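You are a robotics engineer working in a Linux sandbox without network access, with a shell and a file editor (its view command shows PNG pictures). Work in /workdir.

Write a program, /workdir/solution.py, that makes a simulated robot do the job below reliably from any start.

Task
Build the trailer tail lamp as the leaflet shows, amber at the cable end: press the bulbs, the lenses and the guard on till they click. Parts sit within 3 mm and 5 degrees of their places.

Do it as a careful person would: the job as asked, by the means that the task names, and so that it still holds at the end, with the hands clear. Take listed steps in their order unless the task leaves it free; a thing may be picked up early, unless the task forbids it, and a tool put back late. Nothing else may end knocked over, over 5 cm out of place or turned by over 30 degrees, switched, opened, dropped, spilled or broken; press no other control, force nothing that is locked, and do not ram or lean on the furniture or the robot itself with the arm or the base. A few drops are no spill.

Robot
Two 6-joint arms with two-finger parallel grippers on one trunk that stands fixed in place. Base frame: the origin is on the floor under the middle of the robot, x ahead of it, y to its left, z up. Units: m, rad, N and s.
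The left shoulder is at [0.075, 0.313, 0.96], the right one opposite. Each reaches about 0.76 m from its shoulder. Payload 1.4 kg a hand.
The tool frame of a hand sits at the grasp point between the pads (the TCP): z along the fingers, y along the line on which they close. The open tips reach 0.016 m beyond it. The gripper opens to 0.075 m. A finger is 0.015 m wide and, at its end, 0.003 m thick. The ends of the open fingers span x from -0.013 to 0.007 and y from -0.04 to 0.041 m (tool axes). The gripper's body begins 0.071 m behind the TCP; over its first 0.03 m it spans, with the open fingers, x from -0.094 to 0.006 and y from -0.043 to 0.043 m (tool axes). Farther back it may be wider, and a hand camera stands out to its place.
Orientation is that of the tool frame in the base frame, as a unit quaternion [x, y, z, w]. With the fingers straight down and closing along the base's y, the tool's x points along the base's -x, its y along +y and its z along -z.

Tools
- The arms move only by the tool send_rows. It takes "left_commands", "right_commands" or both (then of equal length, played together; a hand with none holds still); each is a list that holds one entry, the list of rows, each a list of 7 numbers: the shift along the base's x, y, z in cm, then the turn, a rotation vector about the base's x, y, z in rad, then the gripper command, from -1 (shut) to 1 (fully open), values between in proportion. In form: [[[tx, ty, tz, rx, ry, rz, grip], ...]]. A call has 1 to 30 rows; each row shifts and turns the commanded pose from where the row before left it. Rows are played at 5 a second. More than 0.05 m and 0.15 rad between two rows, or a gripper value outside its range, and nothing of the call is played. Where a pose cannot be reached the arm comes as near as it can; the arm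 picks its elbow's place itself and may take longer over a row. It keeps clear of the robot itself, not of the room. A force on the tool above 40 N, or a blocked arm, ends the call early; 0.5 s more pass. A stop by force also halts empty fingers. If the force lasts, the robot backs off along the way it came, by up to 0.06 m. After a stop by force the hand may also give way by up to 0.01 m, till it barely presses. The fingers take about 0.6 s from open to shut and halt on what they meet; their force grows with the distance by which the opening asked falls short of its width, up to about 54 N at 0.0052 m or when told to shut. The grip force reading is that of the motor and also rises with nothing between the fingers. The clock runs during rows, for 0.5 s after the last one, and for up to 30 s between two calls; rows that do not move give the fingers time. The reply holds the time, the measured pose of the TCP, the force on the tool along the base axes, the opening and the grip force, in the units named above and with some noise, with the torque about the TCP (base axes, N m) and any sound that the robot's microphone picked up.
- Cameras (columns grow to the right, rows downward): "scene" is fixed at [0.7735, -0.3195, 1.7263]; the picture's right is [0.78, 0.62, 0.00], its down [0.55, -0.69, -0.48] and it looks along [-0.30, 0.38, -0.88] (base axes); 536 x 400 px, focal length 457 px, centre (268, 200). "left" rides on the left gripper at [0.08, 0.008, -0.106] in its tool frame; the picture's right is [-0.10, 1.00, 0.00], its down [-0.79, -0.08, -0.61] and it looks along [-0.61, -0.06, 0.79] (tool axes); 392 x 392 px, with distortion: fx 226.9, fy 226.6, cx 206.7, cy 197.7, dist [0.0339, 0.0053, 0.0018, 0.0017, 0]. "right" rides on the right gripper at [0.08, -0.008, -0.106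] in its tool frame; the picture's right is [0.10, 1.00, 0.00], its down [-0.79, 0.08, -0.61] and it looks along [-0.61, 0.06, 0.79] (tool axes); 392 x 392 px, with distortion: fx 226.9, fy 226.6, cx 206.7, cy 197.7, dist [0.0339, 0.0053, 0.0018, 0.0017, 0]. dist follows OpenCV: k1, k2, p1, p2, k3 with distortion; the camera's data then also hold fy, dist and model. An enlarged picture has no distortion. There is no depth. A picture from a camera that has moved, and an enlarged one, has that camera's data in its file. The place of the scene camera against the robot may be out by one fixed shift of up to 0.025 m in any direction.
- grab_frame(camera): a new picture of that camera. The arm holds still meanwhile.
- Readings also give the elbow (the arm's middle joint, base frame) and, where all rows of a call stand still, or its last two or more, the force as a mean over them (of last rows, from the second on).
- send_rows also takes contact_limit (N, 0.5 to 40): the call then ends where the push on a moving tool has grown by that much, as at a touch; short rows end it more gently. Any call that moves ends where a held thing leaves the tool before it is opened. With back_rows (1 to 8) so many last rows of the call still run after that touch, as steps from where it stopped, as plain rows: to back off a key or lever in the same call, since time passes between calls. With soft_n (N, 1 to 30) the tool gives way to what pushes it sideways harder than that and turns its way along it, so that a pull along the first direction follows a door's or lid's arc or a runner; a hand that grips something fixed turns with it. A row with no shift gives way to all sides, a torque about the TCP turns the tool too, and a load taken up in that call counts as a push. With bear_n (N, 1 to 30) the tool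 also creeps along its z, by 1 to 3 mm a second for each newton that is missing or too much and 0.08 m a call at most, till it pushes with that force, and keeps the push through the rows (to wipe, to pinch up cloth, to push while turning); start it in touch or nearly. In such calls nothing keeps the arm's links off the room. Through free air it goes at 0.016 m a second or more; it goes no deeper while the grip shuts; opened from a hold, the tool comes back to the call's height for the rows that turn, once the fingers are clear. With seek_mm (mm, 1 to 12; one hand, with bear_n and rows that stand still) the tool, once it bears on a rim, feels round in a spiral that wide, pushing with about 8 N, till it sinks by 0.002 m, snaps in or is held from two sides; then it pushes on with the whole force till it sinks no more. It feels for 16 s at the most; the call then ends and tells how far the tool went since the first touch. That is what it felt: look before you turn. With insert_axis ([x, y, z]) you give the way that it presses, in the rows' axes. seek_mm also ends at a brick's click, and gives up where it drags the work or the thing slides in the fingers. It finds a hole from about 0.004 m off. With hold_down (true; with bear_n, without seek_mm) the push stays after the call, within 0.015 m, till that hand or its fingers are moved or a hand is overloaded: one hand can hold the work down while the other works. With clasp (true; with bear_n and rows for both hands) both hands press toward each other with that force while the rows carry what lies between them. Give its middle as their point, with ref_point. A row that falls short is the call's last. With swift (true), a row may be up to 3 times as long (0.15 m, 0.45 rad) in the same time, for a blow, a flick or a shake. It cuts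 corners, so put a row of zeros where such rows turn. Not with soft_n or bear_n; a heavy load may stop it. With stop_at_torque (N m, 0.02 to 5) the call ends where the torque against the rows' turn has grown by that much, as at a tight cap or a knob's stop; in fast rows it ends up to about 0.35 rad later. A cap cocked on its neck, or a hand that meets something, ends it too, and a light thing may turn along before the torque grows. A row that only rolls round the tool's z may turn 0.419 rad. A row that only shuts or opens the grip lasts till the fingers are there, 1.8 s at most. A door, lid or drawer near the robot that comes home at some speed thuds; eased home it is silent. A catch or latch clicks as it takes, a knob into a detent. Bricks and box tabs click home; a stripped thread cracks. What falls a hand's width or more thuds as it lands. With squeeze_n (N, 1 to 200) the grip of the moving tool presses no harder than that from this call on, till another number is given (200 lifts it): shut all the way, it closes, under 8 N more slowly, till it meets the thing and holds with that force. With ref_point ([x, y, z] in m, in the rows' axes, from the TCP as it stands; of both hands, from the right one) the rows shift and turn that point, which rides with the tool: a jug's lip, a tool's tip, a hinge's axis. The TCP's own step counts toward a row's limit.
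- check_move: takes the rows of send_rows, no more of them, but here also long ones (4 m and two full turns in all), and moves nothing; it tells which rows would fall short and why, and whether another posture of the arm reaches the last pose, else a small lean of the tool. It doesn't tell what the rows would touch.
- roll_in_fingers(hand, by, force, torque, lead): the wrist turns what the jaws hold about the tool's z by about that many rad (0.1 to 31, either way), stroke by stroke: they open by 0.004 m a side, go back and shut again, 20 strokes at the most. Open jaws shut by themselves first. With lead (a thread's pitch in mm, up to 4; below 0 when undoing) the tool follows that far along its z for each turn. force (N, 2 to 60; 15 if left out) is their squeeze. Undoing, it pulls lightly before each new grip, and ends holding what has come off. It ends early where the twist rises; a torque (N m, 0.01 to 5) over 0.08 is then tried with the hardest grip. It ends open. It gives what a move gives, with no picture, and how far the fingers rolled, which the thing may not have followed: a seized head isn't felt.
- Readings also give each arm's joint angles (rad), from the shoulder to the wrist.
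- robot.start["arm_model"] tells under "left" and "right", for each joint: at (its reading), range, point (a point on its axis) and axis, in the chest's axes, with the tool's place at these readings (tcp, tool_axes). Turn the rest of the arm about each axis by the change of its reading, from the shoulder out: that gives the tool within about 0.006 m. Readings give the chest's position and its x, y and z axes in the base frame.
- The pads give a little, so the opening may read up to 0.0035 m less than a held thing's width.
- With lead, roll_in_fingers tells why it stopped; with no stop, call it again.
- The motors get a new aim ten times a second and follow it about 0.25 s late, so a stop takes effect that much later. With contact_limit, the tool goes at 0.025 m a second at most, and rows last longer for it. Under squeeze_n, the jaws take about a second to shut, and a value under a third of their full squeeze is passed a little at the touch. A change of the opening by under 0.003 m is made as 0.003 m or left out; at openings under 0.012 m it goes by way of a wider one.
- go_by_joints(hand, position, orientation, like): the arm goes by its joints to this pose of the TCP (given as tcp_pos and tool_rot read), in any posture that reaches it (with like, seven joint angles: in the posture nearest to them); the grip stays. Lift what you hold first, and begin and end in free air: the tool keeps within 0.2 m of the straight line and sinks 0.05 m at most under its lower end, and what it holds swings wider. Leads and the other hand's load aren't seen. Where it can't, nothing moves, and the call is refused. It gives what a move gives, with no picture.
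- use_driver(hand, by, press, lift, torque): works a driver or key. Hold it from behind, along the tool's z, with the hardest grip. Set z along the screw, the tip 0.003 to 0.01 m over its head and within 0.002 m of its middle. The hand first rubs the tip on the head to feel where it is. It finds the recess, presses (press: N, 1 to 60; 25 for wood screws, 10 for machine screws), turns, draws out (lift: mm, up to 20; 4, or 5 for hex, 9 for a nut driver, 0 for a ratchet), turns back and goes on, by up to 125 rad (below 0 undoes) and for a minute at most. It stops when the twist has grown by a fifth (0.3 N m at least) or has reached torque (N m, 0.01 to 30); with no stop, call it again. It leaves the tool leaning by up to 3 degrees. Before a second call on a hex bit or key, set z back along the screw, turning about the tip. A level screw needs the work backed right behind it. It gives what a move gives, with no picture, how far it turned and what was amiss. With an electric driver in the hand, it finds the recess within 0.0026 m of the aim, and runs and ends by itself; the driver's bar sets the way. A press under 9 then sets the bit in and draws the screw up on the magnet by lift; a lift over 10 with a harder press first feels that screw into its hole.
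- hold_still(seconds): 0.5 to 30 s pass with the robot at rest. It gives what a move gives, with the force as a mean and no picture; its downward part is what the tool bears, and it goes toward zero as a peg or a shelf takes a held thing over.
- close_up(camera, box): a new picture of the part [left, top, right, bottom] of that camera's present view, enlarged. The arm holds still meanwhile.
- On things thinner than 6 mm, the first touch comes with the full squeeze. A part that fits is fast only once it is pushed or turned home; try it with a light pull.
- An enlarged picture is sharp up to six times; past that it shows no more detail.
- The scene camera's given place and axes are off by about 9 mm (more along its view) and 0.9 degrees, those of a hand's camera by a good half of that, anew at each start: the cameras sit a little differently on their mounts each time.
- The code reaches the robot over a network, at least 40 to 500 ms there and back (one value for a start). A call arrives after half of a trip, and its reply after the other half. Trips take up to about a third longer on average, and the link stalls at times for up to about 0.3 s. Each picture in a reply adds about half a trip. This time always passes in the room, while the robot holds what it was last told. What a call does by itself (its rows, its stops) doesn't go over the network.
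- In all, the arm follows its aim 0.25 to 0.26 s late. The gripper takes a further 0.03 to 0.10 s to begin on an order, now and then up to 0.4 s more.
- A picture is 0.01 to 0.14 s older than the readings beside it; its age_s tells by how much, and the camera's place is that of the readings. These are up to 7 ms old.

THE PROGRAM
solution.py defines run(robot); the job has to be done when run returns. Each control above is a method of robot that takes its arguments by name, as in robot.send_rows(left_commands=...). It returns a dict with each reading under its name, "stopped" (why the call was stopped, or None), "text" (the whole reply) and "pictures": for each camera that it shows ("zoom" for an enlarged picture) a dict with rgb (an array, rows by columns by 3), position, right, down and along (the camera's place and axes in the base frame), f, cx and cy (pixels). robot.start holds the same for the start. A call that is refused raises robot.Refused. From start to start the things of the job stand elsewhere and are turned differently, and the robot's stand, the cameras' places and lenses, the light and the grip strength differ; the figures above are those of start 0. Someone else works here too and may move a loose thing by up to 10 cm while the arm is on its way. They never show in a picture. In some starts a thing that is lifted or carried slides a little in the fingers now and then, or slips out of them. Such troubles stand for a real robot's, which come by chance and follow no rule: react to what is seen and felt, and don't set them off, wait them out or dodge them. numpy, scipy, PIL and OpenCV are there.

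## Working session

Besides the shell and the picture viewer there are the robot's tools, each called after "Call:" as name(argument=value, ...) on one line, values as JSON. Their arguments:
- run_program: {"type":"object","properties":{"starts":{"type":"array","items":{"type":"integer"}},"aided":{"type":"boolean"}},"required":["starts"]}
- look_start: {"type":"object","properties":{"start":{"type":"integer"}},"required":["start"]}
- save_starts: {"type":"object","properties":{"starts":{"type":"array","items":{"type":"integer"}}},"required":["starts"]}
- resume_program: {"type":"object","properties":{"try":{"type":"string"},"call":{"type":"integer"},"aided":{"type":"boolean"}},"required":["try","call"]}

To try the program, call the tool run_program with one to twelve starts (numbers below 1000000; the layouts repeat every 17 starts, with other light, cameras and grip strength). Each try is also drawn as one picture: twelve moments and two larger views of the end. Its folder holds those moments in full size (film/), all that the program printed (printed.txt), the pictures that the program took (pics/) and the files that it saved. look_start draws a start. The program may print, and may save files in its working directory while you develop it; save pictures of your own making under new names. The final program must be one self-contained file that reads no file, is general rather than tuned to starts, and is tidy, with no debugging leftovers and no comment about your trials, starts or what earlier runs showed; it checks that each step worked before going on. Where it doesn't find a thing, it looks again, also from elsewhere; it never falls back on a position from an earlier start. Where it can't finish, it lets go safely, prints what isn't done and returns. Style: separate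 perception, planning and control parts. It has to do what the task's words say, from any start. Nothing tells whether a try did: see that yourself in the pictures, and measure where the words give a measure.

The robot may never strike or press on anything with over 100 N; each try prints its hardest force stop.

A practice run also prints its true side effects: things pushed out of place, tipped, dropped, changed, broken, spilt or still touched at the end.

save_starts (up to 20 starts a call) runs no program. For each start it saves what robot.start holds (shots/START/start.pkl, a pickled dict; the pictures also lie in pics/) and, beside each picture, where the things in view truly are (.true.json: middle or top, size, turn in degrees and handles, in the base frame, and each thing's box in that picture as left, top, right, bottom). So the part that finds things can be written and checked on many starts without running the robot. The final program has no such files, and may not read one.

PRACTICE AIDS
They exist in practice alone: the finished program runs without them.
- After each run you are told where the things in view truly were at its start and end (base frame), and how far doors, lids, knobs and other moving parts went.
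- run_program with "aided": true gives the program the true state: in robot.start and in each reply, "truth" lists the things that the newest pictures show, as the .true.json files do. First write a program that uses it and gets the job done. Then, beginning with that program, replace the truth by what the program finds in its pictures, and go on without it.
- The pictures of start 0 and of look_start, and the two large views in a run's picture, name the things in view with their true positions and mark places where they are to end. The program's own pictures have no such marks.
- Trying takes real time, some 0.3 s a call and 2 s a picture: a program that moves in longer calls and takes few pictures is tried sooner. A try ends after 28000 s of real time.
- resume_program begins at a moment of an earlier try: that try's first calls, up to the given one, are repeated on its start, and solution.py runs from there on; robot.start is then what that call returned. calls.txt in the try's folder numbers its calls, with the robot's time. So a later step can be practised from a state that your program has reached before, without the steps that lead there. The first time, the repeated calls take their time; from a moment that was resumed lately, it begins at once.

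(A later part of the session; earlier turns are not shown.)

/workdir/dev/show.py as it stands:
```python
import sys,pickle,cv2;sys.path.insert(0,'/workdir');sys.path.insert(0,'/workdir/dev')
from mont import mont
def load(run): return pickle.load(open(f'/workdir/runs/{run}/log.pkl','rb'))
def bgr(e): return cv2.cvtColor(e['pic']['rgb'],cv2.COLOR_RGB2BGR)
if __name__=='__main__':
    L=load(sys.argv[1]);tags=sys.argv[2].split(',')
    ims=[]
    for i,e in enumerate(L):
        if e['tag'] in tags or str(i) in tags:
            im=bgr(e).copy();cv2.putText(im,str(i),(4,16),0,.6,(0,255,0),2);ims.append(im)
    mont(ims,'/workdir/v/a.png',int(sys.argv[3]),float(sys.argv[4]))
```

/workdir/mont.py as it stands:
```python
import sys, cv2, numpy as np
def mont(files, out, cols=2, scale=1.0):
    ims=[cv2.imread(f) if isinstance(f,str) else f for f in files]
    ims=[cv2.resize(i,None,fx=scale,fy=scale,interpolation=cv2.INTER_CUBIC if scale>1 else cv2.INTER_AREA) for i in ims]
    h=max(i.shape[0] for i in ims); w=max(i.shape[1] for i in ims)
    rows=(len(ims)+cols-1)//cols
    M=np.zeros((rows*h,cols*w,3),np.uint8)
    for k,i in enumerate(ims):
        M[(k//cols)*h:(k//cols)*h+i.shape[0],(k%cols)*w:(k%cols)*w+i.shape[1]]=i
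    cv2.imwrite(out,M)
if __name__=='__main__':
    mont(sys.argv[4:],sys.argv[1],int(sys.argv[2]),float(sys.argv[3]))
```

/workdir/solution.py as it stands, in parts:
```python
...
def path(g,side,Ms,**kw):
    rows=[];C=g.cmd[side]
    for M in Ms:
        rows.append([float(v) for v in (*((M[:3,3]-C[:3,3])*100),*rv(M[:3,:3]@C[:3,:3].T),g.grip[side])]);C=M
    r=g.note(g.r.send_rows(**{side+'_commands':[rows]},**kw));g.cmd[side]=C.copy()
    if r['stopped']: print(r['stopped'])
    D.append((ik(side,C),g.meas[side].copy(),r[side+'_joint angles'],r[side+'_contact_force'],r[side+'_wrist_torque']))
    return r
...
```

```bash
cd /workdir && cat src/p0_head.py src/p1_geometry.py src/p2_kinematics.py
```

```text
"""Builds the trailer tail lamp: reflectors, bulbs, lenses and the stone guard.

The file has five parts: geometry, kinematics, perception, planning and control, followed by the job.
Poses are 4 x 4 matrices. The world frame is the base frame, pinned to the bench by the lamp housing.
"""
import itertools
from dataclasses import dataclass, field

import cv2
import numpy as np
from scipy import ndimage
from scipy.optimize import least_squares
from scipy.spatial import ConvexHull
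from scipy.spatial.transform import Rotation


# ======================================================================================================
# Geometry
# ======================================================================================================

UP = np.array([0.0, 0.0, 1.0])
BENCH_Z = 0.74


def rot_x(a):
    c, s = np.cos(a), np.sin(a)
    return np.array([[1, 0, 0], [0, c, -s], [0, s, c]])


def rot_y(a):
    c, s = np.cos(a), np.sin(a)
    return np.array([[c, 0, s], [0, 1, 0], [-s, 0, c]])


def rot_z(a):
    c, s = np.cos(a), np.sin(a)
    return np.array([[c, -s, 0], [s, c, 0], [0, 0, 1]])


def rot_exp(vector):
    return cv2.Rodrigues(np.array(vector, float))[0]


def rot_log(matrix):
    return Rotation.from_matrix(matrix).as_rotvec()


def pose(rot=None, at=(0, 0, 0)):
    m = np.eye(4)
    m[:3, 3] = at
    if rot is not None:
        m[:3, :3] = rot
    return m


def inverse(m):
    return pose(m[:3, :3].T, -m[:3, :3].T @ m[:3, 3])


def apply(m, points):
    return np.asarray(points, float) @ m[:3, :3].T + m[:3, 3]


def shifted(m, by):
    return pose(m[:3, :3], m[:3, 3] + by)


def twist(x):
    """The pose with shift x[:3] and rotation vector x[3:6]."""
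    return pose(rot_exp(x[3:6]), x[:3])


def untwist(m):
    return np.r_[m[:3, 3], rot_log(m[:3, :3])]


def blend(a, b, t):
    turn = rot_log(b[:3, :3] @ a[:3, :3].T)
    return pose(rot_exp(turn * t) @ a[:3, :3], a[:3, 3] + t * (b[:3, 3] - a[:3, 3]))


def unit(v):
    return v / (np.linalg.norm(v, axis=-1, keepdims=True) + 1e-12)


def turn_between(a, b):
    """The shortest rotation that takes direction a to direction b."""
    axis = np.cross(unit(a), unit(b))
    return rot_exp(unit(axis) * np.arctan2(np.linalg.norm(axis), unit(a) @ unit(b)))


def heading(v):
    return np.arctan2(v[1], v[0])


def lean(m):
    """The angle between a pose's z and the vertical."""
    return np.arccos(np.clip(m[2, 2], -1, 1))


def on_bench(x, y, yaw=0.0):
    return pose(rot_z(yaw), (x, y, BENCH_Z))


def flat_distance(a, b):
    return np.hypot(a[0] - b[0], a[1] - b[1])


class Solid:
    """A convex body, given by points whose hull it is."""

    def __init__(self, points, planes=None):
        self.points = np.asarray(points, float)
        self.planes = np.unique(np.round(ConvexHull(points).equations, 7), axis=0) if planes is None else planes
        self.low, self.high = self.points.min(0), self.points.max(0)

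    @classmethod
    def box(cls, xs, ys, zs):
        return cls(list(itertools.product(xs, ys, zs)))

    @classmethod
    def turned(cls, profile, x=0.0):
        """A body of revolution about the vertical through (x, 0), from its (radius, height) pairs."""
        angles = np.arange(16) * np.pi / 8
        return cls([(x + r * np.cos(a), r * np.sin(a), z) for r, z in profile for a in angles])

    def placed(self, m):
        normals = self.planes[:, :3] @ m[:3, :3].T
        return Solid(apply(m, self.points), np.c_[normals, self.planes[:, 3] - normals @ m[:3, 3]])

    def distance(self, points):
        """A lower bound of each point's distance; below zero inside."""
        return (points @ self.planes[:, :3].T + self.planes[:, 3]).max(-1)

    def hides(self, points, eye):
        """Which points the body hides from the eye."""
        length = np.linalg.norm(eye - points, axis=1)
        slope = (eye - points) @ self.planes[:, :3].T / length[:, None]
        slope[np.abs(slope) < 1e-9] = 1e-9
        t = -(points @ self.planes[:, :3].T + self.planes[:, 3]) / slope
        enter, leave = np.where(slope < 0, t, -9).max(1), np.where(slope > 0, t, 9).min(1)
        return (leave > np.maximum(enter, 0) + 0.0015) & (enter < length)


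# ======================================================================================================
# Kinematics: the arm as it is read, and the arm as the pictures show it to be
# ======================================================================================================

SIDES = ("left", "right")
ARM_FOOT = {"left": np.array([0.06, 0.3, 0.96]), "right": np.array([0.06, -0.3, 0.96])}
SHOULDER, UPPER_ARM, FOREARM, WRIST, ELBOW_BEND = 0.02, 0.264, 0.25224, 0.074, 0.2402
TOOL = np.array([0.044, 0.0, 0.1663])
# Joints: azimuth, shoulder, elbow, wrist pitch, wrist yaw, roll.
JOINT_LOW = np.array([-2.5, -1.536, ELBOW_BEND, -1.536, -1.536, -2.059])
JOINT_HIGH = np.array([2.5, 2.059, 3.054, 1.536, 1.536, 2.059])
BACKLASH = np.array([0.0029, 0.001, 0.0002, 0.0005, 0.0013, 0.0009])


def hand_rot(azimuth, tilt):
    """The fingers lean by tilt towards azimuth and close across it; the camera looks that way too."""
    return rot_z(azimuth) @ rot_y(np.pi - tilt)


def skeleton(side, q):
    """A point on each joint's axis, the axes, and the pose of the TCP."""
    plane = rot_z(q[0])
    pitch = np.array([q[1], q[1] + q[2] - ELBOW_BEND, q[1] + q[2] + q[3]])
    links = np.c_[np.sin(pitch), np.zeros(3), np.cos(pitch)] * [[UPPER_ARM], [FOREARM], [WRIST]]
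    steps = np.r_[[[0, 0, 0], [SHOULDER, 0, 0]], links, [[0, 0, 0]]]
    points = ARM_FOOT[side] + np.cumsum(steps, 0) @ plane.T
    wrist = plane @ rot_y(pitch[2])
    hand = wrist @ rot_x(q[4]) @ rot_z(q[5])
    axes = np.array([UP, plane[:, 1], plane[:, 1], plane[:, 1], wrist[:, 0], hand[:, 2]])
    return points, axes, pose(hand, points[5] + hand @ TOOL)


def forward(side, q):
    return skeleton(side, q)[2]


def backward(side, m):
    """The joint angles for a pose of the TCP, or None if it is too far."""
    w = m[:3, 3] - m[:3, :3] @ TOOL - ARM_FOOT[side]
    azimuth = heading(w)
    r = rot_z(-azimuth) @ m[:3, :3]
    pitch = np.arctan2(r[0, 2], r[2, 2]) % (2 * np.pi)
    x, z = np.hypot(w[0], w[1]) - SHOULDER - WRIST * np.sin(pitch), w[2] - WRIST * np.cos(pitch)
    c = (x * x + z * z - UPPER_ARM ** 2 - FOREARM ** 2) / (2 * UPPER_ARM * FOREARM)
    if abs(c) > 1:
        return None
    bend = np.arccos(c)
    shoulder = np.arctan2(x, z) - np.arctan2(FOREARM * np.sin(bend), UPPER_ARM + FOREARM * np.cos(bend))
    elbow = bend + ELBOW_BEND
    return np.array([azimuth, shoulder, elbow, pitch - shoulder - elbow,
                     -np.arcsin(np.clip(r[1, 2], -1, 1)), np.arctan2(r[1, 0], r[1, 1])])


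def joint_room(q):
    """How far the joints are from their nearest end."""
    return -1.0 if q is None else min((q - JOINT_LOW).min(), (JOINT_HIGH - q).min())


def weight_levers(q):
    """The arm's weight about the shoulder, the elbow and the wrist, in units of its greatest value."""
    upper, fore, hand = np.sin([q[1], q[1] + q[2] - ELBOW_BEND, q[1] + q[2] + q[3]])
    return np.array([0.5 * upper + 0.4 * fore + 0.1 * hand, 0.75 * fore + 0.25 * hand, hand])


class ArmModel:
    """Maps joint readings to true poses; it learns from pictures of the housing."""

    # Expected sizes of: joint zeros (6), sag (3), the foot's pose (6), the camera's mount (6).
    SPREAD = np.r_[0.004, 0.015, 0.015, 0.05, 0.015, 0.06, [0.008] * 3,
                   [0.03] * 3, 0.012, 0.015, 0.03, [0.004] * 3, [0.006] * 3]

    def __init__(self, side, mount):
        self.side, self.given_mount = side, mount
        self.sightings = []
        self.adopt(np.zeros(len(self.SPREAD)))

    def adopt(self, x):
        self.x = x
        self.foot = pose(at=ARM_FOOT[self.side]) @ twist(x[9:15]) @ pose(at=-ARM_FOOT[self.side])
        self.mount = self.given_mount @ twist(x[15:21])

    def offsets(self, q):
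        return self.x[:6] + np.r_[0, self.x[6:9] * weight_levers(q), 0, 0]

    def tcp(self, q):
        return self.foot @ forward(self.side, q + self.offsets(q))

    def camera(self, q):
        return self.tcp(q) @ self.mount

    def joints(self, m):
        """The readings at which the TCP truly has this pose, or None."""
        q = backward(self.side, inverse(self.foot) @ m)
        return None if q is None else q - self.offsets(q - self.x[:6])

    def learn(self, q, housing, seen, covariance):
        """Takes in that at readings q the housing had the pose seen in the camera's frame."""
        tcp = apply(inverse(self.camera(q) @ seen), self.tcp(q)[:3, 3])
        lever = np.eye(6)
        lever[:3, 3:] = np.cross(np.eye(3), tcp)
        unmodelled = lever @ np.diag([0.0005] * 3 + [0.002] * 3) ** 2 @ lever.T
        self.sightings.append((q, housing, seen, np.linalg.cholesky(np.linalg.inv(covariance + unmodelled)).T))
        self.adopt(least_squares(self.misfit, self.x, x_scale=self.SPREAD, max_nfev=8).x)

    def misfit(self, x):
        self.adopt(x)
        errors = [w @ untwist(inverse(self.camera(q) @ seen) @ housing) for q, housing, seen, w in self.sightings]
        errors = [e / (1 + e @ e / 40) ** 0.25 for e in errors]
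        return np.concatenate(errors + [x / self.SPREAD])
```

```bash
cd /workdir && cat src/p3a_camera.py src/p3b_shapes.py src/p5a_arm.py dev/lib.py
```

```text
# ======================================================================================================
# Perception, 1: pictures, and fitting the outline of a shape to them
# ======================================================================================================


def given_pose(picture):
    u, _, v = np.linalg.svd(np.array([picture["right"], picture["down"], picture["along"]], float).T)
    return pose(u @ v, picture["position"])


class View:
    """An undistorted picture, with its camera's pose and the bodies of the hand that stand in it."""

    def __init__(self, picture, arm=None, q=None, blinds=()):
        self.given, self.arm, self.q, self.blinds = given_pose(picture), arm, q, blinds
        self.f = picture["f"]
        self.centre = np.array([picture["cx"], picture["cy"]]) - 0.5
        self.rgb = np.ascontiguousarray(picture["rgb"], np.uint8)
        self.size = np.array(self.rgb.shape[1::-1])
        if picture.get("dist") is not None:
            lens = np.array([[self.f, 0, self.centre[0]], [0, picture["fy"], self.centre[1]], [0, 0, 1]])
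            ideal = np.array([[self.f, 0, self.centre[0]], [0, self.f, self.centre[1]], [0, 0, 1]])
            maps = cv2.initUndistortRectifyMap(lens, np.array(picture["dist"], float), None, ideal,
                                               tuple(map(int, self.size)), cv2.CV_32FC1)
            self.rgb = cv2.remap(self.rgb, *maps, cv2.INTER_CUBIC, borderMode=cv2.BORDER_REPLICATE)
        self.tone = np.sqrt(self.rgb.astype(np.float32) / 255)
        self.maps = {"grey": self.tone.mean(2), "colour": self.tone}
        self.locate(self.given if arm is None else arm.camera(q))

    def locate(self, camera):
        self.pose, self.from_world, self.eye = camera, inverse(camera), camera[:3, 3]

    def project(self, points):
        c = apply(self.from_world, points)
        return self.f * c[..., :2] / np.maximum(c[..., 2:], 1e-3) + self.centre

    def rays(self, pixels):
        flat = (np.asarray(pixels, float) - self.centre) / self.f
        return unit(np.concatenate([flat, np.ones_like(flat[..., :1])], -1)) @ self.pose[:3, :3].T

    def at_height(self, pixels, z):
        rays = self.rays(pixels)
        return self.eye + rays * (z - self.eye[2]) / np.minimum(rays[..., 2:], -1e-3)

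    def scale(self, point):
        """Pixels per metre at a point."""
        return self.f / max(apply(self.from_world, point)[2], 0.02)

    def shows(self, points, solids=(), border=3):
        pixels, local = self.project(points), apply(self.from_world, points)
        seen = ((pixels > border) & (pixels < self.size - 1 - border)).all(1) & (local[:, 2] > 0.02)
        for solid in self.blinds:
            seen[seen] = ~solid.hides(local[seen], np.zeros(3))
        for solid in solids:
            seen[seen] = ~solid.hides(points[seen], self.eye)
        return seen

    def sample(self, name, pixels):
        pixels = pixels.astype(np.float32)
        return cv2.remap(self.maps[name], pixels[..., 0], pixels[..., 1], cv2.INTER_LINEAR,
                         borderMode=cv2.BORDER_REPLICATE)


# An outline is an array with one row per point: its place, its tangent, and the way to its brighter side
# (zero if either side may be the brighter).

def ring(radius, z, count, outward=0, x=0.0):
    a = np.arange(count) * 2 * np.pi / count
    out = np.c_[np.cos(a), np.sin(a), np.zeros(count)]
    return np.c_[out * radius + (x, 0, z), np.cross(UP, out), out * outward]


def line(a, b, count, bright=(0, 0, 0)):
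    a, b = np.array(a, float), np.array(b, float)
    t = 0.05 + 0.9 * (np.arange(count)[:, None] + 0.5) / count
    return np.c_[a + t * (b - a), np.tile(unit(b - a), (count, 1)), np.tile(bright, (count, 1))]


def oblong(xs, ys, z, counts, outward=0):
    return np.concatenate(
        [line((xs[0], y, z), (xs[1], y, z), counts[0], (0, s * outward, 0)) for y, s in zip(ys, (-1, 1))]
        + [line((x, ys[0], z), (x, ys[1], z), counts[1], (s * outward, 0, 0)) for x, s in zip(xs, (-1, 1))])


def find_edges(view, name, pixels, normals, signs, reach):
    """For each pixel, the offset along its normal of the best edge within reach, and that edge's slope."""
    step = max(0.5, reach / 16)
    s = np.arange(-reach - 4 * step, reach + 4.01 * step, step)
    along = pixels[:, None] + s[None, :, None] * normals[:, None]
    across = max(1.5, 2 * step) * normals[:, None, ::-1] * (1, -1)
    profile = sum(view.sample(name, along + k * across) for k in (-1, 0, 1)) / 3
    slope = ndimage.gaussian_filter1d(profile, 1.4, axis=1, order=1) / step
    if slope.ndim == 3:
        slope = np.linalg.norm(slope, axis=2)
    else:
        slope = np.where(signs[:, None] == 0, np.abs(slope), slope * signs[:, None])
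    inner = slope[:, 1:-1]
    merit = np.maximum(inner, 0) ** 0.7 * np.exp(-0.5 * (s[1:-1] / (0.6 * reach + 0.5)) ** 2)
    merit[(inner < slope[:, :-2]) | (inner <= slope[:, 2:])] = 0
    rows, best = np.arange(len(pixels)), merit.argmax(1) + 1
    a, b, c = slope[rows, best - 1], slope[rows, best], slope[rows, best + 1]
    offset = s[best] + step * np.clip(0.5 * (a - c) / np.minimum(a - 2 * b + c, -1e-9), -1, 1)
    return offset, np.where(merit.max(1) > 0, b * 2 * step, 0)


def outline_in(view, outline, m, solids):
    """The visible points of an outline at pose m: their rows, pixels, normals and bright sides."""
    outline = outline[view.shows(apply(m, outline[:, :3]), solids)]
    pixels = view.project(apply(m, outline[:, :3]))
    tangents = unit(view.project(apply(m, outline[:, :3] + 1e-4 * outline[:, 3:6])) - pixels)
    normals = tangents[:, ::-1] * (-1, 1)
    bright = view.project(apply(m, outline[:, :3] + 1e-4 * outline[:, 6:9])) - pixels
    return outline, pixels, normals, np.sign(np.round((bright * normals).sum(1), 9))


@dataclass
class Fit:
    pose: np.ndarray
    covariance: np.ndarray
    support: float      # the share of the visible outline that lies on edges of the picture
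    count: int          # the number of such points


def fit_outline(views, shape, start, spread, reaches, solids=(), prior=None):
    """Moves a shape from start till its outline lies on the pictures' edges.

    spread: how far the pose may be from prior, as three shifts and three turns in the shape's own axes.
    reaches: how far to look for edges in each round, in metres at the shape.
    """
    m, prior, stiffness = start, start if prior is None else prior, np.diag(1 / np.square(spread))
    information, support, count = stiffness, 0.0, 0
    for reach in reaches:
        matches = []
        for view in views:
            for name, outline in shape.outlines(apply(inverse(m), view.eye)):
                rows, pixels, normals, signs = outline_in(view, outline, m, solids)
                if len(rows):
                    width = max(1.5, reach * view.scale(apply(m, rows[:, :3].mean(0))))
                    offsets, slopes = find_edges(view, name, pixels, normals, signs, width)
                    matches.append((view, rows[:, :3], pixels + offsets[:, None] * normals, normals, signs,
                                    np.clip(slopes / shape.contrast, 0, 1), width))
        if not matches:
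            return Fit(m, np.linalg.inv(stiffness), 0.0, 0)
        for _ in range(4):
            information, pull = stiffness.copy(), stiffness @ untwist(inverse(prior) @ m)
            good = []
            for view, points, targets, normals, signs, weights, width in matches:
                error, jacobian = edge_errors(view, m, points, targets, normals)
                error -= 0.25 * signs   # bright areas bloom a little
                noise = max(0.35, 0.2 * width)
                weight = weights ** 2 / (1 + (error / noise) ** 2) / noise ** 2 / 4
                information += jacobian.T @ (jacobian * weight[:, None])
                pull += jacobian.T @ (weight * error)
                good.append((np.abs(error) < max(0.8, 0.35 * width)) & (weights > 0.4))
            m = m @ twist(-np.linalg.solve(information, pull))
        support, count = np.concatenate(good).mean(), int(np.concatenate(good).sum())
    return Fit(m, np.linalg.inv(information), support, count)


def edge_errors(view, m, points, targets, normals):
    """The distances in pixels of a shape's points from their edges, and how they change with its pose."""
    local = view.from_world @ m
    c = apply(local, points)
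    flat = c[:, :2] / c[:, 2:]
    error = ((view.f * flat + view.centre - targets) * normals).sum(1)
    gradient = (view.f / c[:, 2:] * np.c_[normals, -(flat * normals).sum(1)]) @ local[:3, :3]
    return error, np.c_[gradient, np.cross(points, gradient)]


def slide_outline(view, shape, m, reach, solids=()):
    """Slides a shape's outline across the picture by up to reach (m); gives the best pose and its merit."""
    name, outline = shape.outlines(apply(inverse(m), view.eye))[0]
    rows, pixels, normals, signs = outline_in(view, outline, m, solids)
    if len(rows) < 12:
        return m, 0.0
    centre = apply(m, rows[:, :3].mean(0))
    shrink = min(1.0, 700 / view.scale(centre))
    span = int(reach * view.scale(centre) * shrink) + 1
    image = cv2.GaussianBlur(cv2.resize(view.maps[name], None, fx=shrink, fy=shrink, interpolation=cv2.INTER_AREA),
                             (0, 0), 0.8)
    gx, gy = (np.pad(np.tanh(g / (3 * shape.contrast)), span + 1) for g in np.gradient(image)[::-1])
    merit = 0
    for (u, v), normal, sign in zip(np.round((pixels + 0.5) * shrink + 0.5).astype(int), normals, signs):
        window = np.s_[v:v + 2 * span + 1, u:u + 2 * span + 1]
        slope = normal[0] * gx[window] + normal[1] * gy[window]
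        merit = merit + (sign * slope if sign else 0.5 * np.abs(slope))
    shift = (np.array(np.unravel_index(merit.argmax(), merit.shape))[::-1] - span) / shrink
    turn = turn_between(centre - view.eye, view.rays(view.project(centre) + shift))
    return pose(at=view.eye) @ pose(turn) @ pose(at=-view.eye) @ m, merit.max() / len(rows)


# ======================================================================================================
# Perception, 2: the shapes of the parts and of the hand
# ======================================================================================================


class Housing:
    """Its origin is on the bench under the plate's middle; x runs away from the cable."""
    WELLS = (-0.102, -0.034, 0.034, 0.102)
    FLOOR, SOCKET_TOP, RIM = 0.020, 0.032, 0.034
    contrast = 0.03
    solids = ([Solid.box((-0.16, 0.16), (-0.047, 0.047), (0, 0.0195)),
               Solid.box((-0.2, -0.16), (-0.008, 0.008), (0, 0.018))]
              + [Solid.turned([(0.0322, 0), (0.0322, 0.0335)], x) for x in WELLS]
              + [Solid.box((s * 0.1384, s * 0.1536), (-0.027, 0.027), (0, 0.0315)) for s in (-1, 1)])

    def outlines(self, eye):
        labels = [oblong((x - 0.022, x + 0.022), (-0.043, -0.034), 0.0201, (10, 4), -1) for x in self.WELLS]
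        slots = [oblong((x - 0.0076, x + 0.0076), (-0.0268, 0.0268), 0.032, (2, 8), -1) for x in (-0.146, 0.146)]
        plate = oblong((-0.16, 0.16), (-0.047, 0.047), 0.016, (40, 10), 1)
        towards = unit(eye - plate[:, :3])
        side_on = (towards * plate[:, 6:9]).sum(1)
        plate[side_on > 0, 2] = 0.003
        plate = plate[(side_on > -0.9 * towards[:, 2]) & (side_on < 0)]
        top = oblong((-0.156, 0.156), (-0.043, 0.043), self.FLOOR, (30, 8), 1)
        towards = unit(eye - top[:, :3])
        top = top[(towards * top[:, 6:9]).sum(1) < -1.1 * towards[:, 2]]
        low = np.concatenate(labels + slots + [plate, top])
        for solid in self.solids[2:]:
            low = low[~solid.hides(low[:, :3], eye)]
        sockets = [np.r_[ring(0.011, self.SOCKET_TOP, 24, -1, x), ring(0.0078, 0.0313, 16, 1, x)] for x in self.WELLS]
        rims = np.concatenate([np.r_[ring(0.0322, self.RIM, 32, -1, x), ring(0.0287, self.RIM, 32, 1, x)]
                               for x in self.WELLS])
        return [("grey", np.concatenate([low, rims] + sockets))]


def hand_solids(width, margin=0.0):
    """The two fingers and the gripper's body, in the tool frame."""
    solids = [Solid.box((-0.094, 0.008 + margin), (-0.05 - width / 2, 0.05 + width / 2), (-0.12, -0.068))]
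    for side in (-1, 1):
        sections = ((0.016 + margin, (-0.006 - margin, 0.004 + margin), 0.003),
                    (-0.07, (-0.075, 0.006 + margin), 0.03))
        solids.append(Solid([(x, side * (width / 2 + y), z)
                             for z, xs, thick in sections for x in xs for y in (-margin, thick + margin)]))
    return solids


# ======================================================================================================
# Control, 1: one arm
# ======================================================================================================

FULL_OPENING = 0.075


class Setback(Exception):
    """A step did not work; it may be tried again."""


class Arm:
    """Moves one arm to true poses, closing the loop on its readings, and takes its pictures."""

    def __init__(self, robot, side):
        self.robot, self.side = robot, side
        self.play, self.q, self.grip, self.sounds = np.zeros(6), None, 1.0, ""
        self.read(robot.start)
        self.command = forward(side, self.q)
        self.model = ArmModel(side, inverse(self.command) @ given_pose(robot.start["pictures"][side]))

    def read(self, reply):
        """Takes in a reply's readings; the joint angles are refined by the finer reading of the TCP."""
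        azimuth, shoulder, _, elbow, pitch, yaw, roll = reply[self.side + "_joint angles"]
        mirror = -1 if self.side == "left" else 1
        q = np.array([mirror * azimuth, shoulder, elbow, pitch, -mirror * (np.pi / 2 - yaw), mirror * roll])
        points, axes, tcp = skeleton(self.side, q)
        jacobian = np.r_[np.cross(axes, tcp[:3, 3] - points).T / 0.0001, axes.T / 0.0008, np.eye(6) / 0.0007]
        turn = Rotation.from_quat(reply[self.side + "_tool_rot"]).as_matrix() @ tcp[:3, :3].T
        error = np.r_[(reply[self.side + "_tcp_pos"] - tcp[:3, 3]) / 0.0001, rot_log(turn) / 0.0008, np.zeros(6)]
        q += np.linalg.lstsq(jacobian, error, rcond=None)[0]
        if self.q is not None:
            self.take_up_play(q - self.q)
        self.q = q
        self.width = reply[self.side + "_width"]
        self.force = np.array(reply.get(self.side + "_mean force", reply[self.side + "_contact_force"]))
        self.sounds += " ".join(row for row in reply["text"].splitlines() if "click" in row or "thud" in row)

    def take_up_play(self, change):
        self.play = np.clip(self.play - change, -BACKLASH, BACKLASH)

    @property
    def tcp(self):
        return self.model.tcp(self.q + self.play)

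    def send(self, poses, **options):
        """Plays commanded poses (in the frame of the readings), one row each. False if it was stopped."""
        rows, last = [], self.command
        for m in poses:
            shift, turn = m[:3, 3] - last[:3, 3], rot_log(m[:3, :3] @ last[:3, :3].T)
            parts = int(max(np.linalg.norm(shift) / 0.045, np.linalg.norm(turn) / 0.14)) + 1
            for k in range(parts):
                row = [float(v) for v in (*shift * 100 / parts, *turn / parts, self.grip)]
                rows.append((row, blend(last, m, (k + 1) / parts)))
            last = m
        for first in range(0, len(rows), 30):
            batch = rows[first:first + 30]
            reply = self.robot.send_rows(**{self.side + "_commands": [[row for row, _ in batch]]}, **options)
            self.read(reply)
            self.command = forward(self.side, self.q) if reply["stopped"] else batch[-1][1]
            if reply["stopped"]:
                return False
        return True

    def follow(self, waypoints, speed=1.0):
        """Goes through joint waypoints, easing in and out."""
        corners = np.array([self.q, *waypoints])
        lengths = np.r_[0, np.cumsum(np.abs(np.diff(corners, axis=0) * (1.6, 1.4, 1.2, 1, 1, 0.8)).max(1) + 1e-6)]
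        count = int(lengths[-1] / (0.1 * speed)) + 2
        t = np.arange(1, count + 1) / count
        marks = lengths[-1] * (0.5 * t + 0.25 * (1 - np.cos(np.pi * t)))
        path = np.array([np.interp(marks, lengths, joint) for joint in corners.T]).T
        if not self.send([forward(self.side, q) for q in path]):
            raise Setback(f"the {self.side} arm was stopped on its way")

    def jaws(self, width, squeeze=200):
        self.grip = float(np.clip(2 * width / FULL_OPENING - 1, -1, 1))
        self.send([self.command], squeeze_n=squeeze)

    def view(self, centre=None, radius=None):
        """A picture from the hand's camera; an enlarged one if a centre and a radius (m) are given."""
        blinds = [s.placed(inverse(self.model.mount)) for s in hand_solids(self.width, 0.002)]
        if centre is None:
            picture = self.robot.grab_frame(camera=self.side)["pictures"][self.side]
        else:
            whole = View(self.robot.start["pictures"][self.side], self.model, self.q + self.play)
            box = zoom_box(whole, centre, radius)
            picture = self.robot.close_up(camera=self.side, box=box)["pictures"]["zoom"]
        q = self.q
        return View(picture, self.model, q + self.play, blinds)


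def zoom_box(whole, centre, radius):
    """The part of a whole picture that holds a ball about centre."""
    half = np.clip(radius * whole.scale(centre), whole.size[1] / 12, whole.size[1] / 2) * whole.size / whole.size[1]
    middle = np.clip(whole.project(centre), half, whole.size - half)
    return [int(round(v)) for v in (*middle - half, *middle + half)]

import glob,pickle,sys,os,time
for _f in sorted(glob.glob('/workdir/src/p*.py')): exec(compile(open(_f).read(),_f,'exec'))
np.set_printoptions(precision=4,suppress=True,linewidth=170)
def thing(truth,name): return [t for t in truth if name in t['name']]
def true_housing(truth):
    h=thing(truth,'housing')[0];return on_bench(*h['centre'][:2],np.radians(h['yaw']))@pose(at=[.02,0,0])
def draw(view,shape,m,k=2,col=(0,255,0),im=None,solids=()):
    if im is None: im=cv2.resize((255*(view.rgb[...,::-1]/255.)**.8).astype(np.uint8),None,fx=k,fy=k,interpolation=cv2.INTER_CUBIC)
    if shape is not None:
      for name,o in shape.outlines(apply(inverse(m),view.eye)):
        for u in outline_in(view,o,m,solids)[1]: cv2.circle(im,tuple(np.round(((u+.5)*k-.5)*16).astype(int)),14,col,-1,cv2.LINE_AA,4)
    return im
sys.path.insert(0,'/workdir')
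from mont import mont
```

View /workdir/start0/pics/000_scene.png

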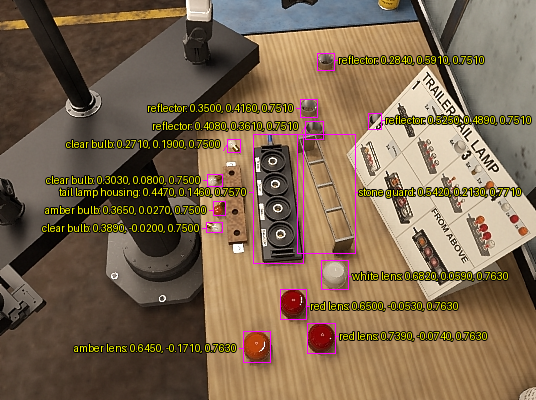

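```bash
cd /workdir && cat dev/t8.py dev/core.py && python3 -c "
import json,glob
f=glob.glob('shots/0/pics/*scene*.true.json')[0]
d=json.load(open(f))
for t in (d if isinstance(d,list) else d['things']): print(t)
"; ls shots/0 shots/0/pics; ls v | head -50
```

```text
from lib import *
from show import load
class FakeRobot: pass
for run in ('004_start0','004_start9','004_start1'):
  L=load(run);H=true_housing(L[0]['truth']);R=FakeRobot();R.start=pickle.load(open('/workdir/shots/%s/start.pkl'%run.split('start')[1],'rb'))
  for side in SIDES:
    a=Arm(R,side);out=[];zo=[]
    for e in L:
        if e['cam']!=side: continue
        e['last']['text']='';a.read(e['last'])
        dq=a.q-backward(side,e['meas'][side]); assert np.abs(dq).max()<.01,dq
        v=View(e['pic'],a.model,a.q+a.play,[s.placed(inverse(a.model.mount)) for s in hand_solids(.075,.002)])
        t=time.time();S=Housing()
        if e['tag']=='cal':
            m=max((slide_outline(v,S,pose(at=H[:3,3])@pose(rot_z(y))@pose(at=-H[:3,3])@H,.03) for y in ((0,.04,-.04,.08,-.08) if len(a.model.sightings)<2 else (0,))),key=lambda x:x[1])[0]
        else: m=last
        F=fit_outline([v],S,m,[.02]*3+[.08]*3,(.004,.003,.002,.001,.001) if e['tag']=='cal' else (.001,.0007,.0007))
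        d=untwist(inverse(H)@F.pose);tcp=a.tcp[:3,3]
        err=(apply(F.pose@inverse(H),tcp)-tcp)*1000
        if e['tag']=='cal':
            last_seen=v.from_world@F.pose
            if F.support>.5: a.model.learn(v.q,H,last_seen,F.covariance)
            last=a.model.camera(v.q)@last_seen
            out.append('%.2f:%.1f,%.1f'%(F.support,np.linalg.norm(err),np.degrees(np.linalg.norm(d[3:]))))
        else:
            p=apply(F.pose,[0,0,.03]);z=v.at_height(v.size/2,.77);zo.append(v.from_world[:3,:3]@(apply(F.pose@inverse(last),z)-z)*1000)
    if out: print(run,side,*out);print('  x',np.round(a.model.x*1000,1),'zoom-raw',np.median(zo,0),np.std(zo,0),'t',time.time()-t)
import numpy as np, cv2, pickle
from scipy.spatial.transform import Rotation as Rot
np.set_printoptions(precision=4,suppress=True,linewidth=170)
def rx(a): c,s=np.cos(a),np.sin(a); return np.array([[1,0,0],[0,c,-s],[0,s,c]])
def ry(a): c,s=np.cos(a),np.sin(a); return np.array([[c,0,s],[0,1,0],[-s,0,c]])
def rz(a): c,s=np.cos(a),np.sin(a); return np.array([[c,-s,0],[s,c,0],[0,0,1]])
def T(R=np.eye(3),p=(0,0,0)):
    M=np.eye(4);M[:3,:3]=R;M[:3,3]=p;return M
def inv(M): return T(M[:3,:3].T,-M[:3,:3].T@M[:3,3])
def tf(M,P): return np.asarray(P)@M[:3,:3].T+M[:3,3]
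def rv(R): return Rot.from_matrix(R).as_rotvec()
def ex(v): return Rot.from_rotvec(v).as_matrix()
def hand_rot(az,tilt): return rz(az)@ry(np.pi-tilt)
BASE={'left':np.array([.06,.3,.96]),'right':np.array([.06,-.3,.96])}
R0,L1,L2,L3,A2,TOOL=.02,.264,.25224,.074,.2402,np.array([.044,0,.1663])
LO=np.array([-2.583,-1.536,.035,-1.536,-1.536,-2.059]);HI=np.array([3.019,2.059,3.054,1.536,1.536,2.059])
def fk(side,q):
    # q: azimuth, shoulder, elbow, pitch, yaw, roll
    A=rz(q[0]);p=BASE[side]+A@[R0,0,0]
    p=p+A@ry(q[1])@[0,0,L1]+A@ry(q[1]+q[2]-A2)@[0,0,L2]
    B=A@ry(q[1]+q[2]+q[3]);p=p+B@[0,0,L3]
    B=B@rx(q[4])@rz(q[5])
    return T(B,p+B@TOOL)
def ik(side,M):
    R=M[:3,:3];W=M[:3,3]-R@TOOL-BASE[side]
    az=np.arctan2(W[1],W[0]);R=rz(-az)@R
    yaw=-np.arcsin(np.clip(R[1,2],-1,1));a=np.arctan2(R[0,2],R[2,2])%(2*np.pi);roll=np.arctan2(R[1,0],R[1,1])
    x=np.hypot(W[0],W[1])-R0-L3*np.sin(a);z=W[2]-L3*np.cos(a)
    c=(x*x+z*z-L1*L1-L2*L2)/(2*L1*L2)
    if abs(c)>1: return None
    e=np.arccos(c);s=np.arctan2(x,z)-np.arctan2(L2*np.sin(e),L1+L2*np.cos(e))
    return np.array([az,s,e+A2,a-s-e-A2,yaw,roll])
def ok(q,m=0.03): return q is not None and (q[1:]>LO[1:]+m).all() and (q[1:]<HI[1:]-m).all()
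def read_pose(r,side): return T(Rot.from_quat(r[side+'_tool_rot']).as_matrix(),r[side+'_tcp_pos'])
class Cam:
    def __init__(s,p):
        s.rgb=p.get('rgb');R=np.array([p['right'],p['down'],p['along']],float).T
        u,_,v=np.linalg.svd(R);s.M=T(u@v,p['position']);s.fx=p['f'];s.fy=p.get('fy',p['f']);s.cx=p['cx'];s.cy=p['cy'];s.d=p.get('dist')
    def px(s,C):
        x=C[...,0]/C[...,2];y=C[...,1]/C[...,2]
        if s.d is not None:
            k1,k2,p1,p2,k3=s.d;r=x*x+y*y;g=1+r*(k1+r*(k2+r*k3))
            x,y=x*g+2*p1*x*y+p2*(r+2*x*x),y*g+p1*(r+2*y*y)+2*p2*x*y
        return np.stack([s.fx*x+s.cx,s.fy*y+s.cy],-1)
    def proj(s,P,M=None): return s.px(tf(inv(s.M if M is None else M),P))
    def ray(s,uv):
        uv=np.asarray(uv,float).reshape(-1,2)
        K=np.array([[s.fx,0,s.cx],[0,s.fy,s.cy],[0,0,1]])
        n=cv2.undistortPoints(uv[:,None],K,None if s.d is None else np.array(s.d))[:,0]
        return np.c_[n,np.ones(len(n))]
    def plane(s,uv,z,M=None):
        M=s.M if M is None else M
        d=s.ray(uv)@M[:3,:3].T;return M[:3,3]+d*((z-M[2,3])/d[:,2])[:,None]
class Rig:
    def __init__(s,robot):
        s.r=robot;s.last=robot.start;s.cmd={k:read_pose(robot.start,k) for k in BASE};s.grip={k:1. for k in BASE};s.log=[];s.meas={k:s.cmd[k].copy() for k in BASE};s.j={k:robot.start[k+'_joint angles'] for k in BASE}
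        s.truth=robot.start.get('truth')
    def note(s,r):
        for k in BASE:
            if k+'_tcp_pos' in r: s.meas[k]=read_pose(r,k);s.j[k]=r[k+'_joint angles']
        if 'truth' in r: s.truth=r['truth']
        if 'time_s' in r: s.last=r
        return r
    def move(s,side,M,step=.03,turn=.12,extra=0,**kw):
        C=s.cmd[side];d=M[:3,3]-C[:3,3];w=rv(M[:3,:3]@C[:3,:3].T)
        n=int(max(1,np.ceil(np.linalg.norm(d)/step),np.ceil(np.linalg.norm(w)/turn)))
        rows=[[*(d/n*100),*(w/n),s.grip[side]]]*n+[[0,0,0,0,0,0,s.grip[side]]]*extra
        for i in range(0,len(rows),30):
            r=s.note(s.r.send_rows(**{side+'_commands':[[[float(v) for v in x] for x in rows[i:i+30]]]},**kw))
            if r['stopped']:
                print('STOP',r['stopped']);s.cmd[side]=s.meas[side].copy();return r
        s.cmd[side]=M.copy();return r
    def jaws(s,side,g,**kw):
        s.grip[side]=g;return s.note(s.r.send_rows(**{side+'_commands':[[[0,0,0,0,0,0,g]]]},**kw))
    def pic(s,cam,box=None,tag=''):
        r=s.r.grab_frame(camera=cam) if box is None else s.r.close_up(camera=cam,box=[int(round(b)) for b in box])
        s.note(r);p=r['pictures'][cam if box is None else 'zoom']
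        s.log.append(dict(cam=cam,tag=tag,box=box,pic=p,meas={k:v.copy() for k,v in s.meas.items()},cmd={k:v.copy() for k,v in s.cmd.items()},j=dict(s.j),truth=s.truth,last={k:v for k,v in s.last.items() if k not in('pictures','truth','arm_model')}))
        return Cam(p)
    def zoom_at(s,cam,C,P,half,tag=''):
        u=C.proj(np.array(P));h,w=C.rgb.shape[:2];hw=half*w/h
        x=np.clip(u[0],hw,w-hw);y=np.clip(u[1],half,h-half)
        return s.pic(cam,[x-hw,y-half,x+hw,y+half],tag)
    def save(s): pickle.dump(s.log,open('log.pkl','wb'))
def thing(truth,name): return [t for t in truth if name in t['name']]
{'name': 'tail lamp housing', 'centre': [0.447, 0.146, 0.757], 'size': [0.36, 0.094, 0.034], 'yaw': -47.0, 'tilt': 0, 'foot_top_z': [0.74, 0.774], 'box': [253, 134, 303, 263]}
{'name': 'reflector', 'centre': [0.525, 0.489, 0.751], 'size': [0.046, 0.046, 0.022], 'yaw': -58.0, 'tilt': 0, 'foot_top_z': [0.74, 0.762], 'box': [368, 113, 381, 129]}
{'name': 'reflector', 'centre': [0.284, 0.591, 0.751], 'size': [0.046, 0.046, 0.022], 'yaw': 8.0, 'tilt': 0, 'foot_top_z': [0.74, 0.762], 'box': [317, 53, 334, 70]}
{'name': 'reflector', 'centre': [0.408, 0.361, 0.751], 'size': [0.046, 0.046, 0.022], 'yaw': 56.0, 'tilt': 0, 'foot_top_z': [0.74, 0.762], 'box': [305, 121, 323, 139]}
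{'name': 'reflector', 'centre': [0.35, 0.416, 0.751], 'size': [0.046, 0.046, 0.022], 'yaw': 67.0, 'tilt': 0, 'foot_top_z': [0.74, 0.762], 'box': [300, 99, 317, 117]}
{'name': 'amber bulb', 'centre': [0.365, 0.027, 0.75], 'size': [0.024, 0.024, 0.04], 'yaw': 163.0, 'tilt': 79, 'foot_top_z': [0.732, 0.769], 'box': [213, 201, 225, 215]}
{'name': 'amber lens', 'centre': [0.645, -0.171, 0.763], 'size': [0.056, 0.056, 0.046], 'yaw': -83.0, 'tilt': 0, 'foot_top_z': [0.74, 0.786], 'box': [243, 331, 270, 362]}
{'name': 'clear bulb', 'centre': [0.271, 0.19, 0.75], 'size': [0.024, 0.024, 0.04], 'yaw': -65.0, 'tilt': 79, 'foot_top_z': [0.732, 0.769], 'box': [227, 139, 240, 152]}
{'name': 'red lens', 'centre': [0.739, -0.074, 0.763], 'size': [0.056, 0.056, 0.046], 'yaw': 46.0, 'tilt': 0, 'foot_top_z': [0.74, 0.786], 'box': [307, 323, 335, 353]}
{'name': 'clear bulb', 'centre': [0.389, -0.02, 0.75], 'size': [0.024, 0.024, 0.04], 'yaw': -113.0, 'tilt': 79, 'foot_top_z': [0.732, 0.769], 'box': [206, 222, 222, 232]}
{'name': 'red lens', 'centre': [0.65, -0.053, 0.763], 'size': [0.056, 0.056, 0.046], 'yaw': -137.0, 'tilt': 0, 'foot_top_z': [0.74, 0.786], 'box': [280, 289, 306, 319]}
{'name': 'clear bulb', 'centre': [0.303, 0.08, 0.75], 'size': [0.024, 0.024, 0.04], 'yaw': 131.0, 'tilt': 79, 'foot_top_z': [0.732, 0.769], 'box': [207, 174, 222, 186]}
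{'name': 'white lens', 'centre': [0.682, 0.059, 0.763], 'size': [0.056, 0.056, 0.046], 'yaw': -64.0, 'tilt': 0, 'foot_top_z': [0.74, 0.786], 'box': [321, 260, 348, 289]}
{'name': 'stone guard', 'centre': [0.542, 0.213, 0.771], 'size': [0.297, 0.044, 0.062], 'yaw': 143.0, 'tilt': 0, 'foot_top_z': [0.74, 0.802], 'box': [297, 134, 355, 253]}
shots/0:
pics
start.pkl

shots/0/pics:
000_left.json
000_left.png
000_left.true.json
000_right.json
000_right.png
000_right.true.json
000_scene.json
000_scene.png
000_scene.true.json
a.png
b.png
c.png
```

```bash
cd /workdir && cat dev/show.py mont.py && python3 -c "
import sys;sys.path.insert(0,'dev')
from show import load
for run in ('004_start0','004_start1','004_start9'):
    L=load(run);print(run,[(i,e['cam'][0],e['tag']) for i,e in enumerate(L)])
"
```

```text
import sys,pickle,cv2;sys.path.insert(0,'/workdir');sys.path.insert(0,'/workdir/dev')
from mont import mont
def load(run): return pickle.load(open(f'/workdir/runs/{run}/log.pkl','rb'))
def bgr(e): return cv2.cvtColor(e['pic']['rgb'],cv2.COLOR_RGB2BGR)
if __name__=='__main__':
    L=load(sys.argv[1]);tags=sys.argv[2].split(',')
    ims=[]
    for i,e in enumerate(L):
        if e['tag'] in tags or str(i) in tags:
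            im=bgr(e).copy();cv2.putText(im,str(i),(4,16),0,.6,(0,255,0),2);ims.append(im)
    mont(ims,'/workdir/v/a.png',int(sys.argv[3]),float(sys.argv[4]))
import sys, cv2, numpy as np
def mont(files, out, cols=2, scale=1.0):
    ims=[cv2.imread(f) if isinstance(f,str) else f for f in files]
    ims=[cv2.resize(i,None,fx=scale,fy=scale,interpolation=cv2.INTER_CUBIC if scale>1 else cv2.INTER_AREA) for i in ims]
    h=max(i.shape[0] for i in ims); w=max(i.shape[1] for i in ims)
    rows=(len(ims)+cols-1)//cols
    M=np.zeros((rows*h,cols*w,3),np.uint8)
    for k,i in enumerate(ims):
        M[(k//cols)*h:(k//cols)*h+i.shape[0],(k%cols)*w:(k%cols)*w+i.shape[1]]=i
    cv2.imwrite(out,M)
if __name__=='__main__':
    mont(sys.argv[4:],sys.argv[1],int(sys.argv[2]),float(sys.argv[3]))
004_start0 [(0, 's', ''), (1, 's', 'hous'), (2, 's', 'hous'), (3, 's', 'hous'), (4, 's', 'hous'), (5, 's', 'hous'), (6, 's', 'guard'), (7, 's', 'guard'), (8, 's', 'guard'), (9, 's', 'refl'), (10, 's', 'bulb'), (11, 's', 'white lens'), (12, 's', 'red lens'), (13, 'l', 'cal'), (14, 'l', 'cal'), (15, 'l', 'cal'), (16, 'l', 'calz'), (17, 'l', 'cal'), (18, 's', ''), (19, 's', 'hand'), (20, 'l', 'cal'), (21, 'l', 'cal'), (22, 'l', 'calz'), (23, 'l', 'cal'), (24, 'l', 'cal'), (25, 's', ''), (26, 's', 'hand'), (27, 'l', 'cal'), (28, 'l', 'calz'), (29, 'l', 'cal'), (30, 'l', 'cal'), (31, 'l', 'cal'), (32, 'l', 'calz'), (33, 's', ''), (34, 's', 'hand'), (35, 'l', 'cal'), (36, 'l', 'cal'), (37, 'l', 'cal'), (38, 'l', 'calz'), (39, 'l', 'cal'), (40, 's', ''), (41, 's', 'hand'), (42, 'l', 'cal'), (43, 'l', 'cal'), (44, 'l', 'calz'), (45, 'l', 'cal'), (46, 'l', 'cal'), (47, 's', ''), (48, 's', 'hand'), (49, 'l', 'cal'), (50, 'l', 'calz'), (51, 'l', 'cal'), (52, 'r', 'cal'), (53, 'r', 'cal'), (54, 'r', 'cal'),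 (55, 'r', 'calz'), (56, 'r', 'cal'), (57, 's', ''), (58, 's', 'hand'), (59, 'r', 'cal'), (60, 'r', 'cal'), (61, 'r', 'calz'), (62, 'r', 'cal'), (63, 'r', 'cal'), (64, 's', ''), (65, 's', 'hand'), (66, 'r', 'cal'), (67, 'r', 'calz'), (68, 'r', 'cal'), (69, 'r', 'cal'), (70, 'r', 'cal'), (71, 'r', 'calz'), (72, 's', ''), (73, 's', 'hand'), (74, 'r', 'cal'), (75, 'r', 'cal'), (76, 'r', 'cal'), (77, 'r', 'calz'), (78, 'r', 'cal'), (79, 's', ''), (80, 's', 'hand'), (81, 'r', 'cal'), (82, 'r', 'cal'), (83, 'r', 'calz'), (84, 'r', 'cal'), (85, 'r', 'cal'), (86, 's', ''), (87, 's', 'hand'), (88, 'r', 'cal'), (89, 'r', 'calz'), (90, 'r', 'cal')]
004_start1 [(0, 's', ''), (1, 's', 'hous'), (2, 's', 'hous'), (3, 's', 'hous'), (4, 's', 'hous'), (5, 's', 'hous'), (6, 's', 'guard'), (7, 's', 'guard'), (8, 's', 'guard'), (9, 's', 'refl'), (10, 's', 'bulb'), (11, 's', 'white lens'), (12, 's', 'red lens'), (13, 'r', 'cal'), (14, 'r', 'cal'), (15, 'r', 'cal'), (16, 'r', 'calz'), (17, 'r', 'cal'), (18, 's', ''), (19, 's', 'hand'), (20, 'r', 'cal'), (21, 'r', 'cal'), (22, 'r', 'calz'), (23, 'r', 'cal'), (24, 'r', 'cal'), (25, 's', ''), (26, 's', 'hand'), (27, 'r', 'cal'), (28, 'r', 'calz'), (29, 'r', 'cal'), (30, 'r', 'cal'), (31, 'r', 'cal'), (32, 'r', 'calz'), (33, 's', ''), (34, 's', 'hand'), (35, 'r', 'cal'), (36, 'r', 'cal'), (37, 'r', 'cal'), (38, 'r', 'calz'), (39, 'r', 'cal'), (40, 's', ''), (41, 's', 'hand'), (42, 'r', 'cal'), (43, 'r', 'cal'), (44, 'r', 'calz'), (45, 'r', 'cal'), (46, 'r', 'cal'), (47, 's', ''), (48, 's', 'hand'), (49, 'r', 'cal'), (50, 'r', 'calz'), (51, 'r', 'cal')]
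004_start9 [(0, 's', ''), (1, 's', 'hous'), (2, 's', 'hous'), (3, 's', 'hous'), (4, 's', 'hous'), (5, 's', 'hous'), (6, 's', 'guard'), (7, 's', 'guard'), (8, 's', 'guard'), (9, 's', 'refl'), (10, 's', 'bulb'), (11, 's', 'white lens'), (12, 's', 'red lens'), (13, 'l', 'cal'), (14, 'l', 'cal'), (15, 'l', 'cal'), (16, 'l', 'calz'), (17, 'l', 'cal'), (18, 's', ''), (19, 's', 'hand'), (20, 'l', 'cal'), (21, 'l', 'cal'), (22, 'l', 'calz'), (23, 'l', 'cal'), (24, 'l', 'cal'), (25, 's', ''), (26, 's', 'hand'), (27, 'l', 'cal'), (28, 'l', 'calz'), (29, 'l', 'cal'), (30, 'l', 'cal'), (31, 'l', 'cal'), (32, 'l', 'calz'), (33, 's', ''), (34, 's', 'hand'), (35, 'l', 'cal'), (36, 'l', 'cal'), (37, 'l', 'cal'), (38, 'l', 'calz'), (39, 'l', 'cal'), (40, 's', ''), (41, 's', 'hand'), (42, 'l', 'cal'), (43, 'l', 'cal'), (44, 'l', 'calz'), (45, 'l', 'cal'), (46, 'l', 'cal'), (47, 's', ''), (48, 's', 'hand'), (49, 'l', 'cal'), (50, 'l', 'calz'), (51, 'l', 'cal'), (52, 'r', 'cal'), (53, 'r', 'cal'), (54, 'r', 'cal'), (55, 'r', 'calz'), (56, 'r', 'cal'), (57, 's', ''), (58, 's', 'hand'), (59, 'r', 'cal'), (60, 'r', 'cal'), (61, 'r', 'calz'), (62, 'r', 'cal'), (63, 'r', 'cal'), (64, 's', ''), (65, 's', 'hand'), (66, 'r', 'cal'), (67, 'r', 'calz'), (68, 'r', 'cal'), (69, 'r', 'cal'), (70, 'r', 'cal'), (71, 'r', 'calz'), (72, 's', ''), (73, 's', 'hand'), (74, 'r', 'cal'), (75, 'r', 'cal'), (76, 'r', 'cal'), (77, 'r', 'calz'), (78, 'r', 'cal'), (79, 's', ''), (80, 's', 'hand'), (81, 'r', 'cal'), (82, 'r', 'cal'), (83, 'r', 'calz'), (84, 'r', 'cal'), (85, 'r', 'cal'), (86, 's', ''), (87, 's', 'hand'), (88, 'r', 'cal'), (89, 'r', 'calz'), (90, 'r', 'cal')]
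```

```bash
cd /workdir && python3 mont.py v/a.png 3 1 shots/{1,3,6,9,13,15}/pics/000_scene.png
```

```text
(no output)
```

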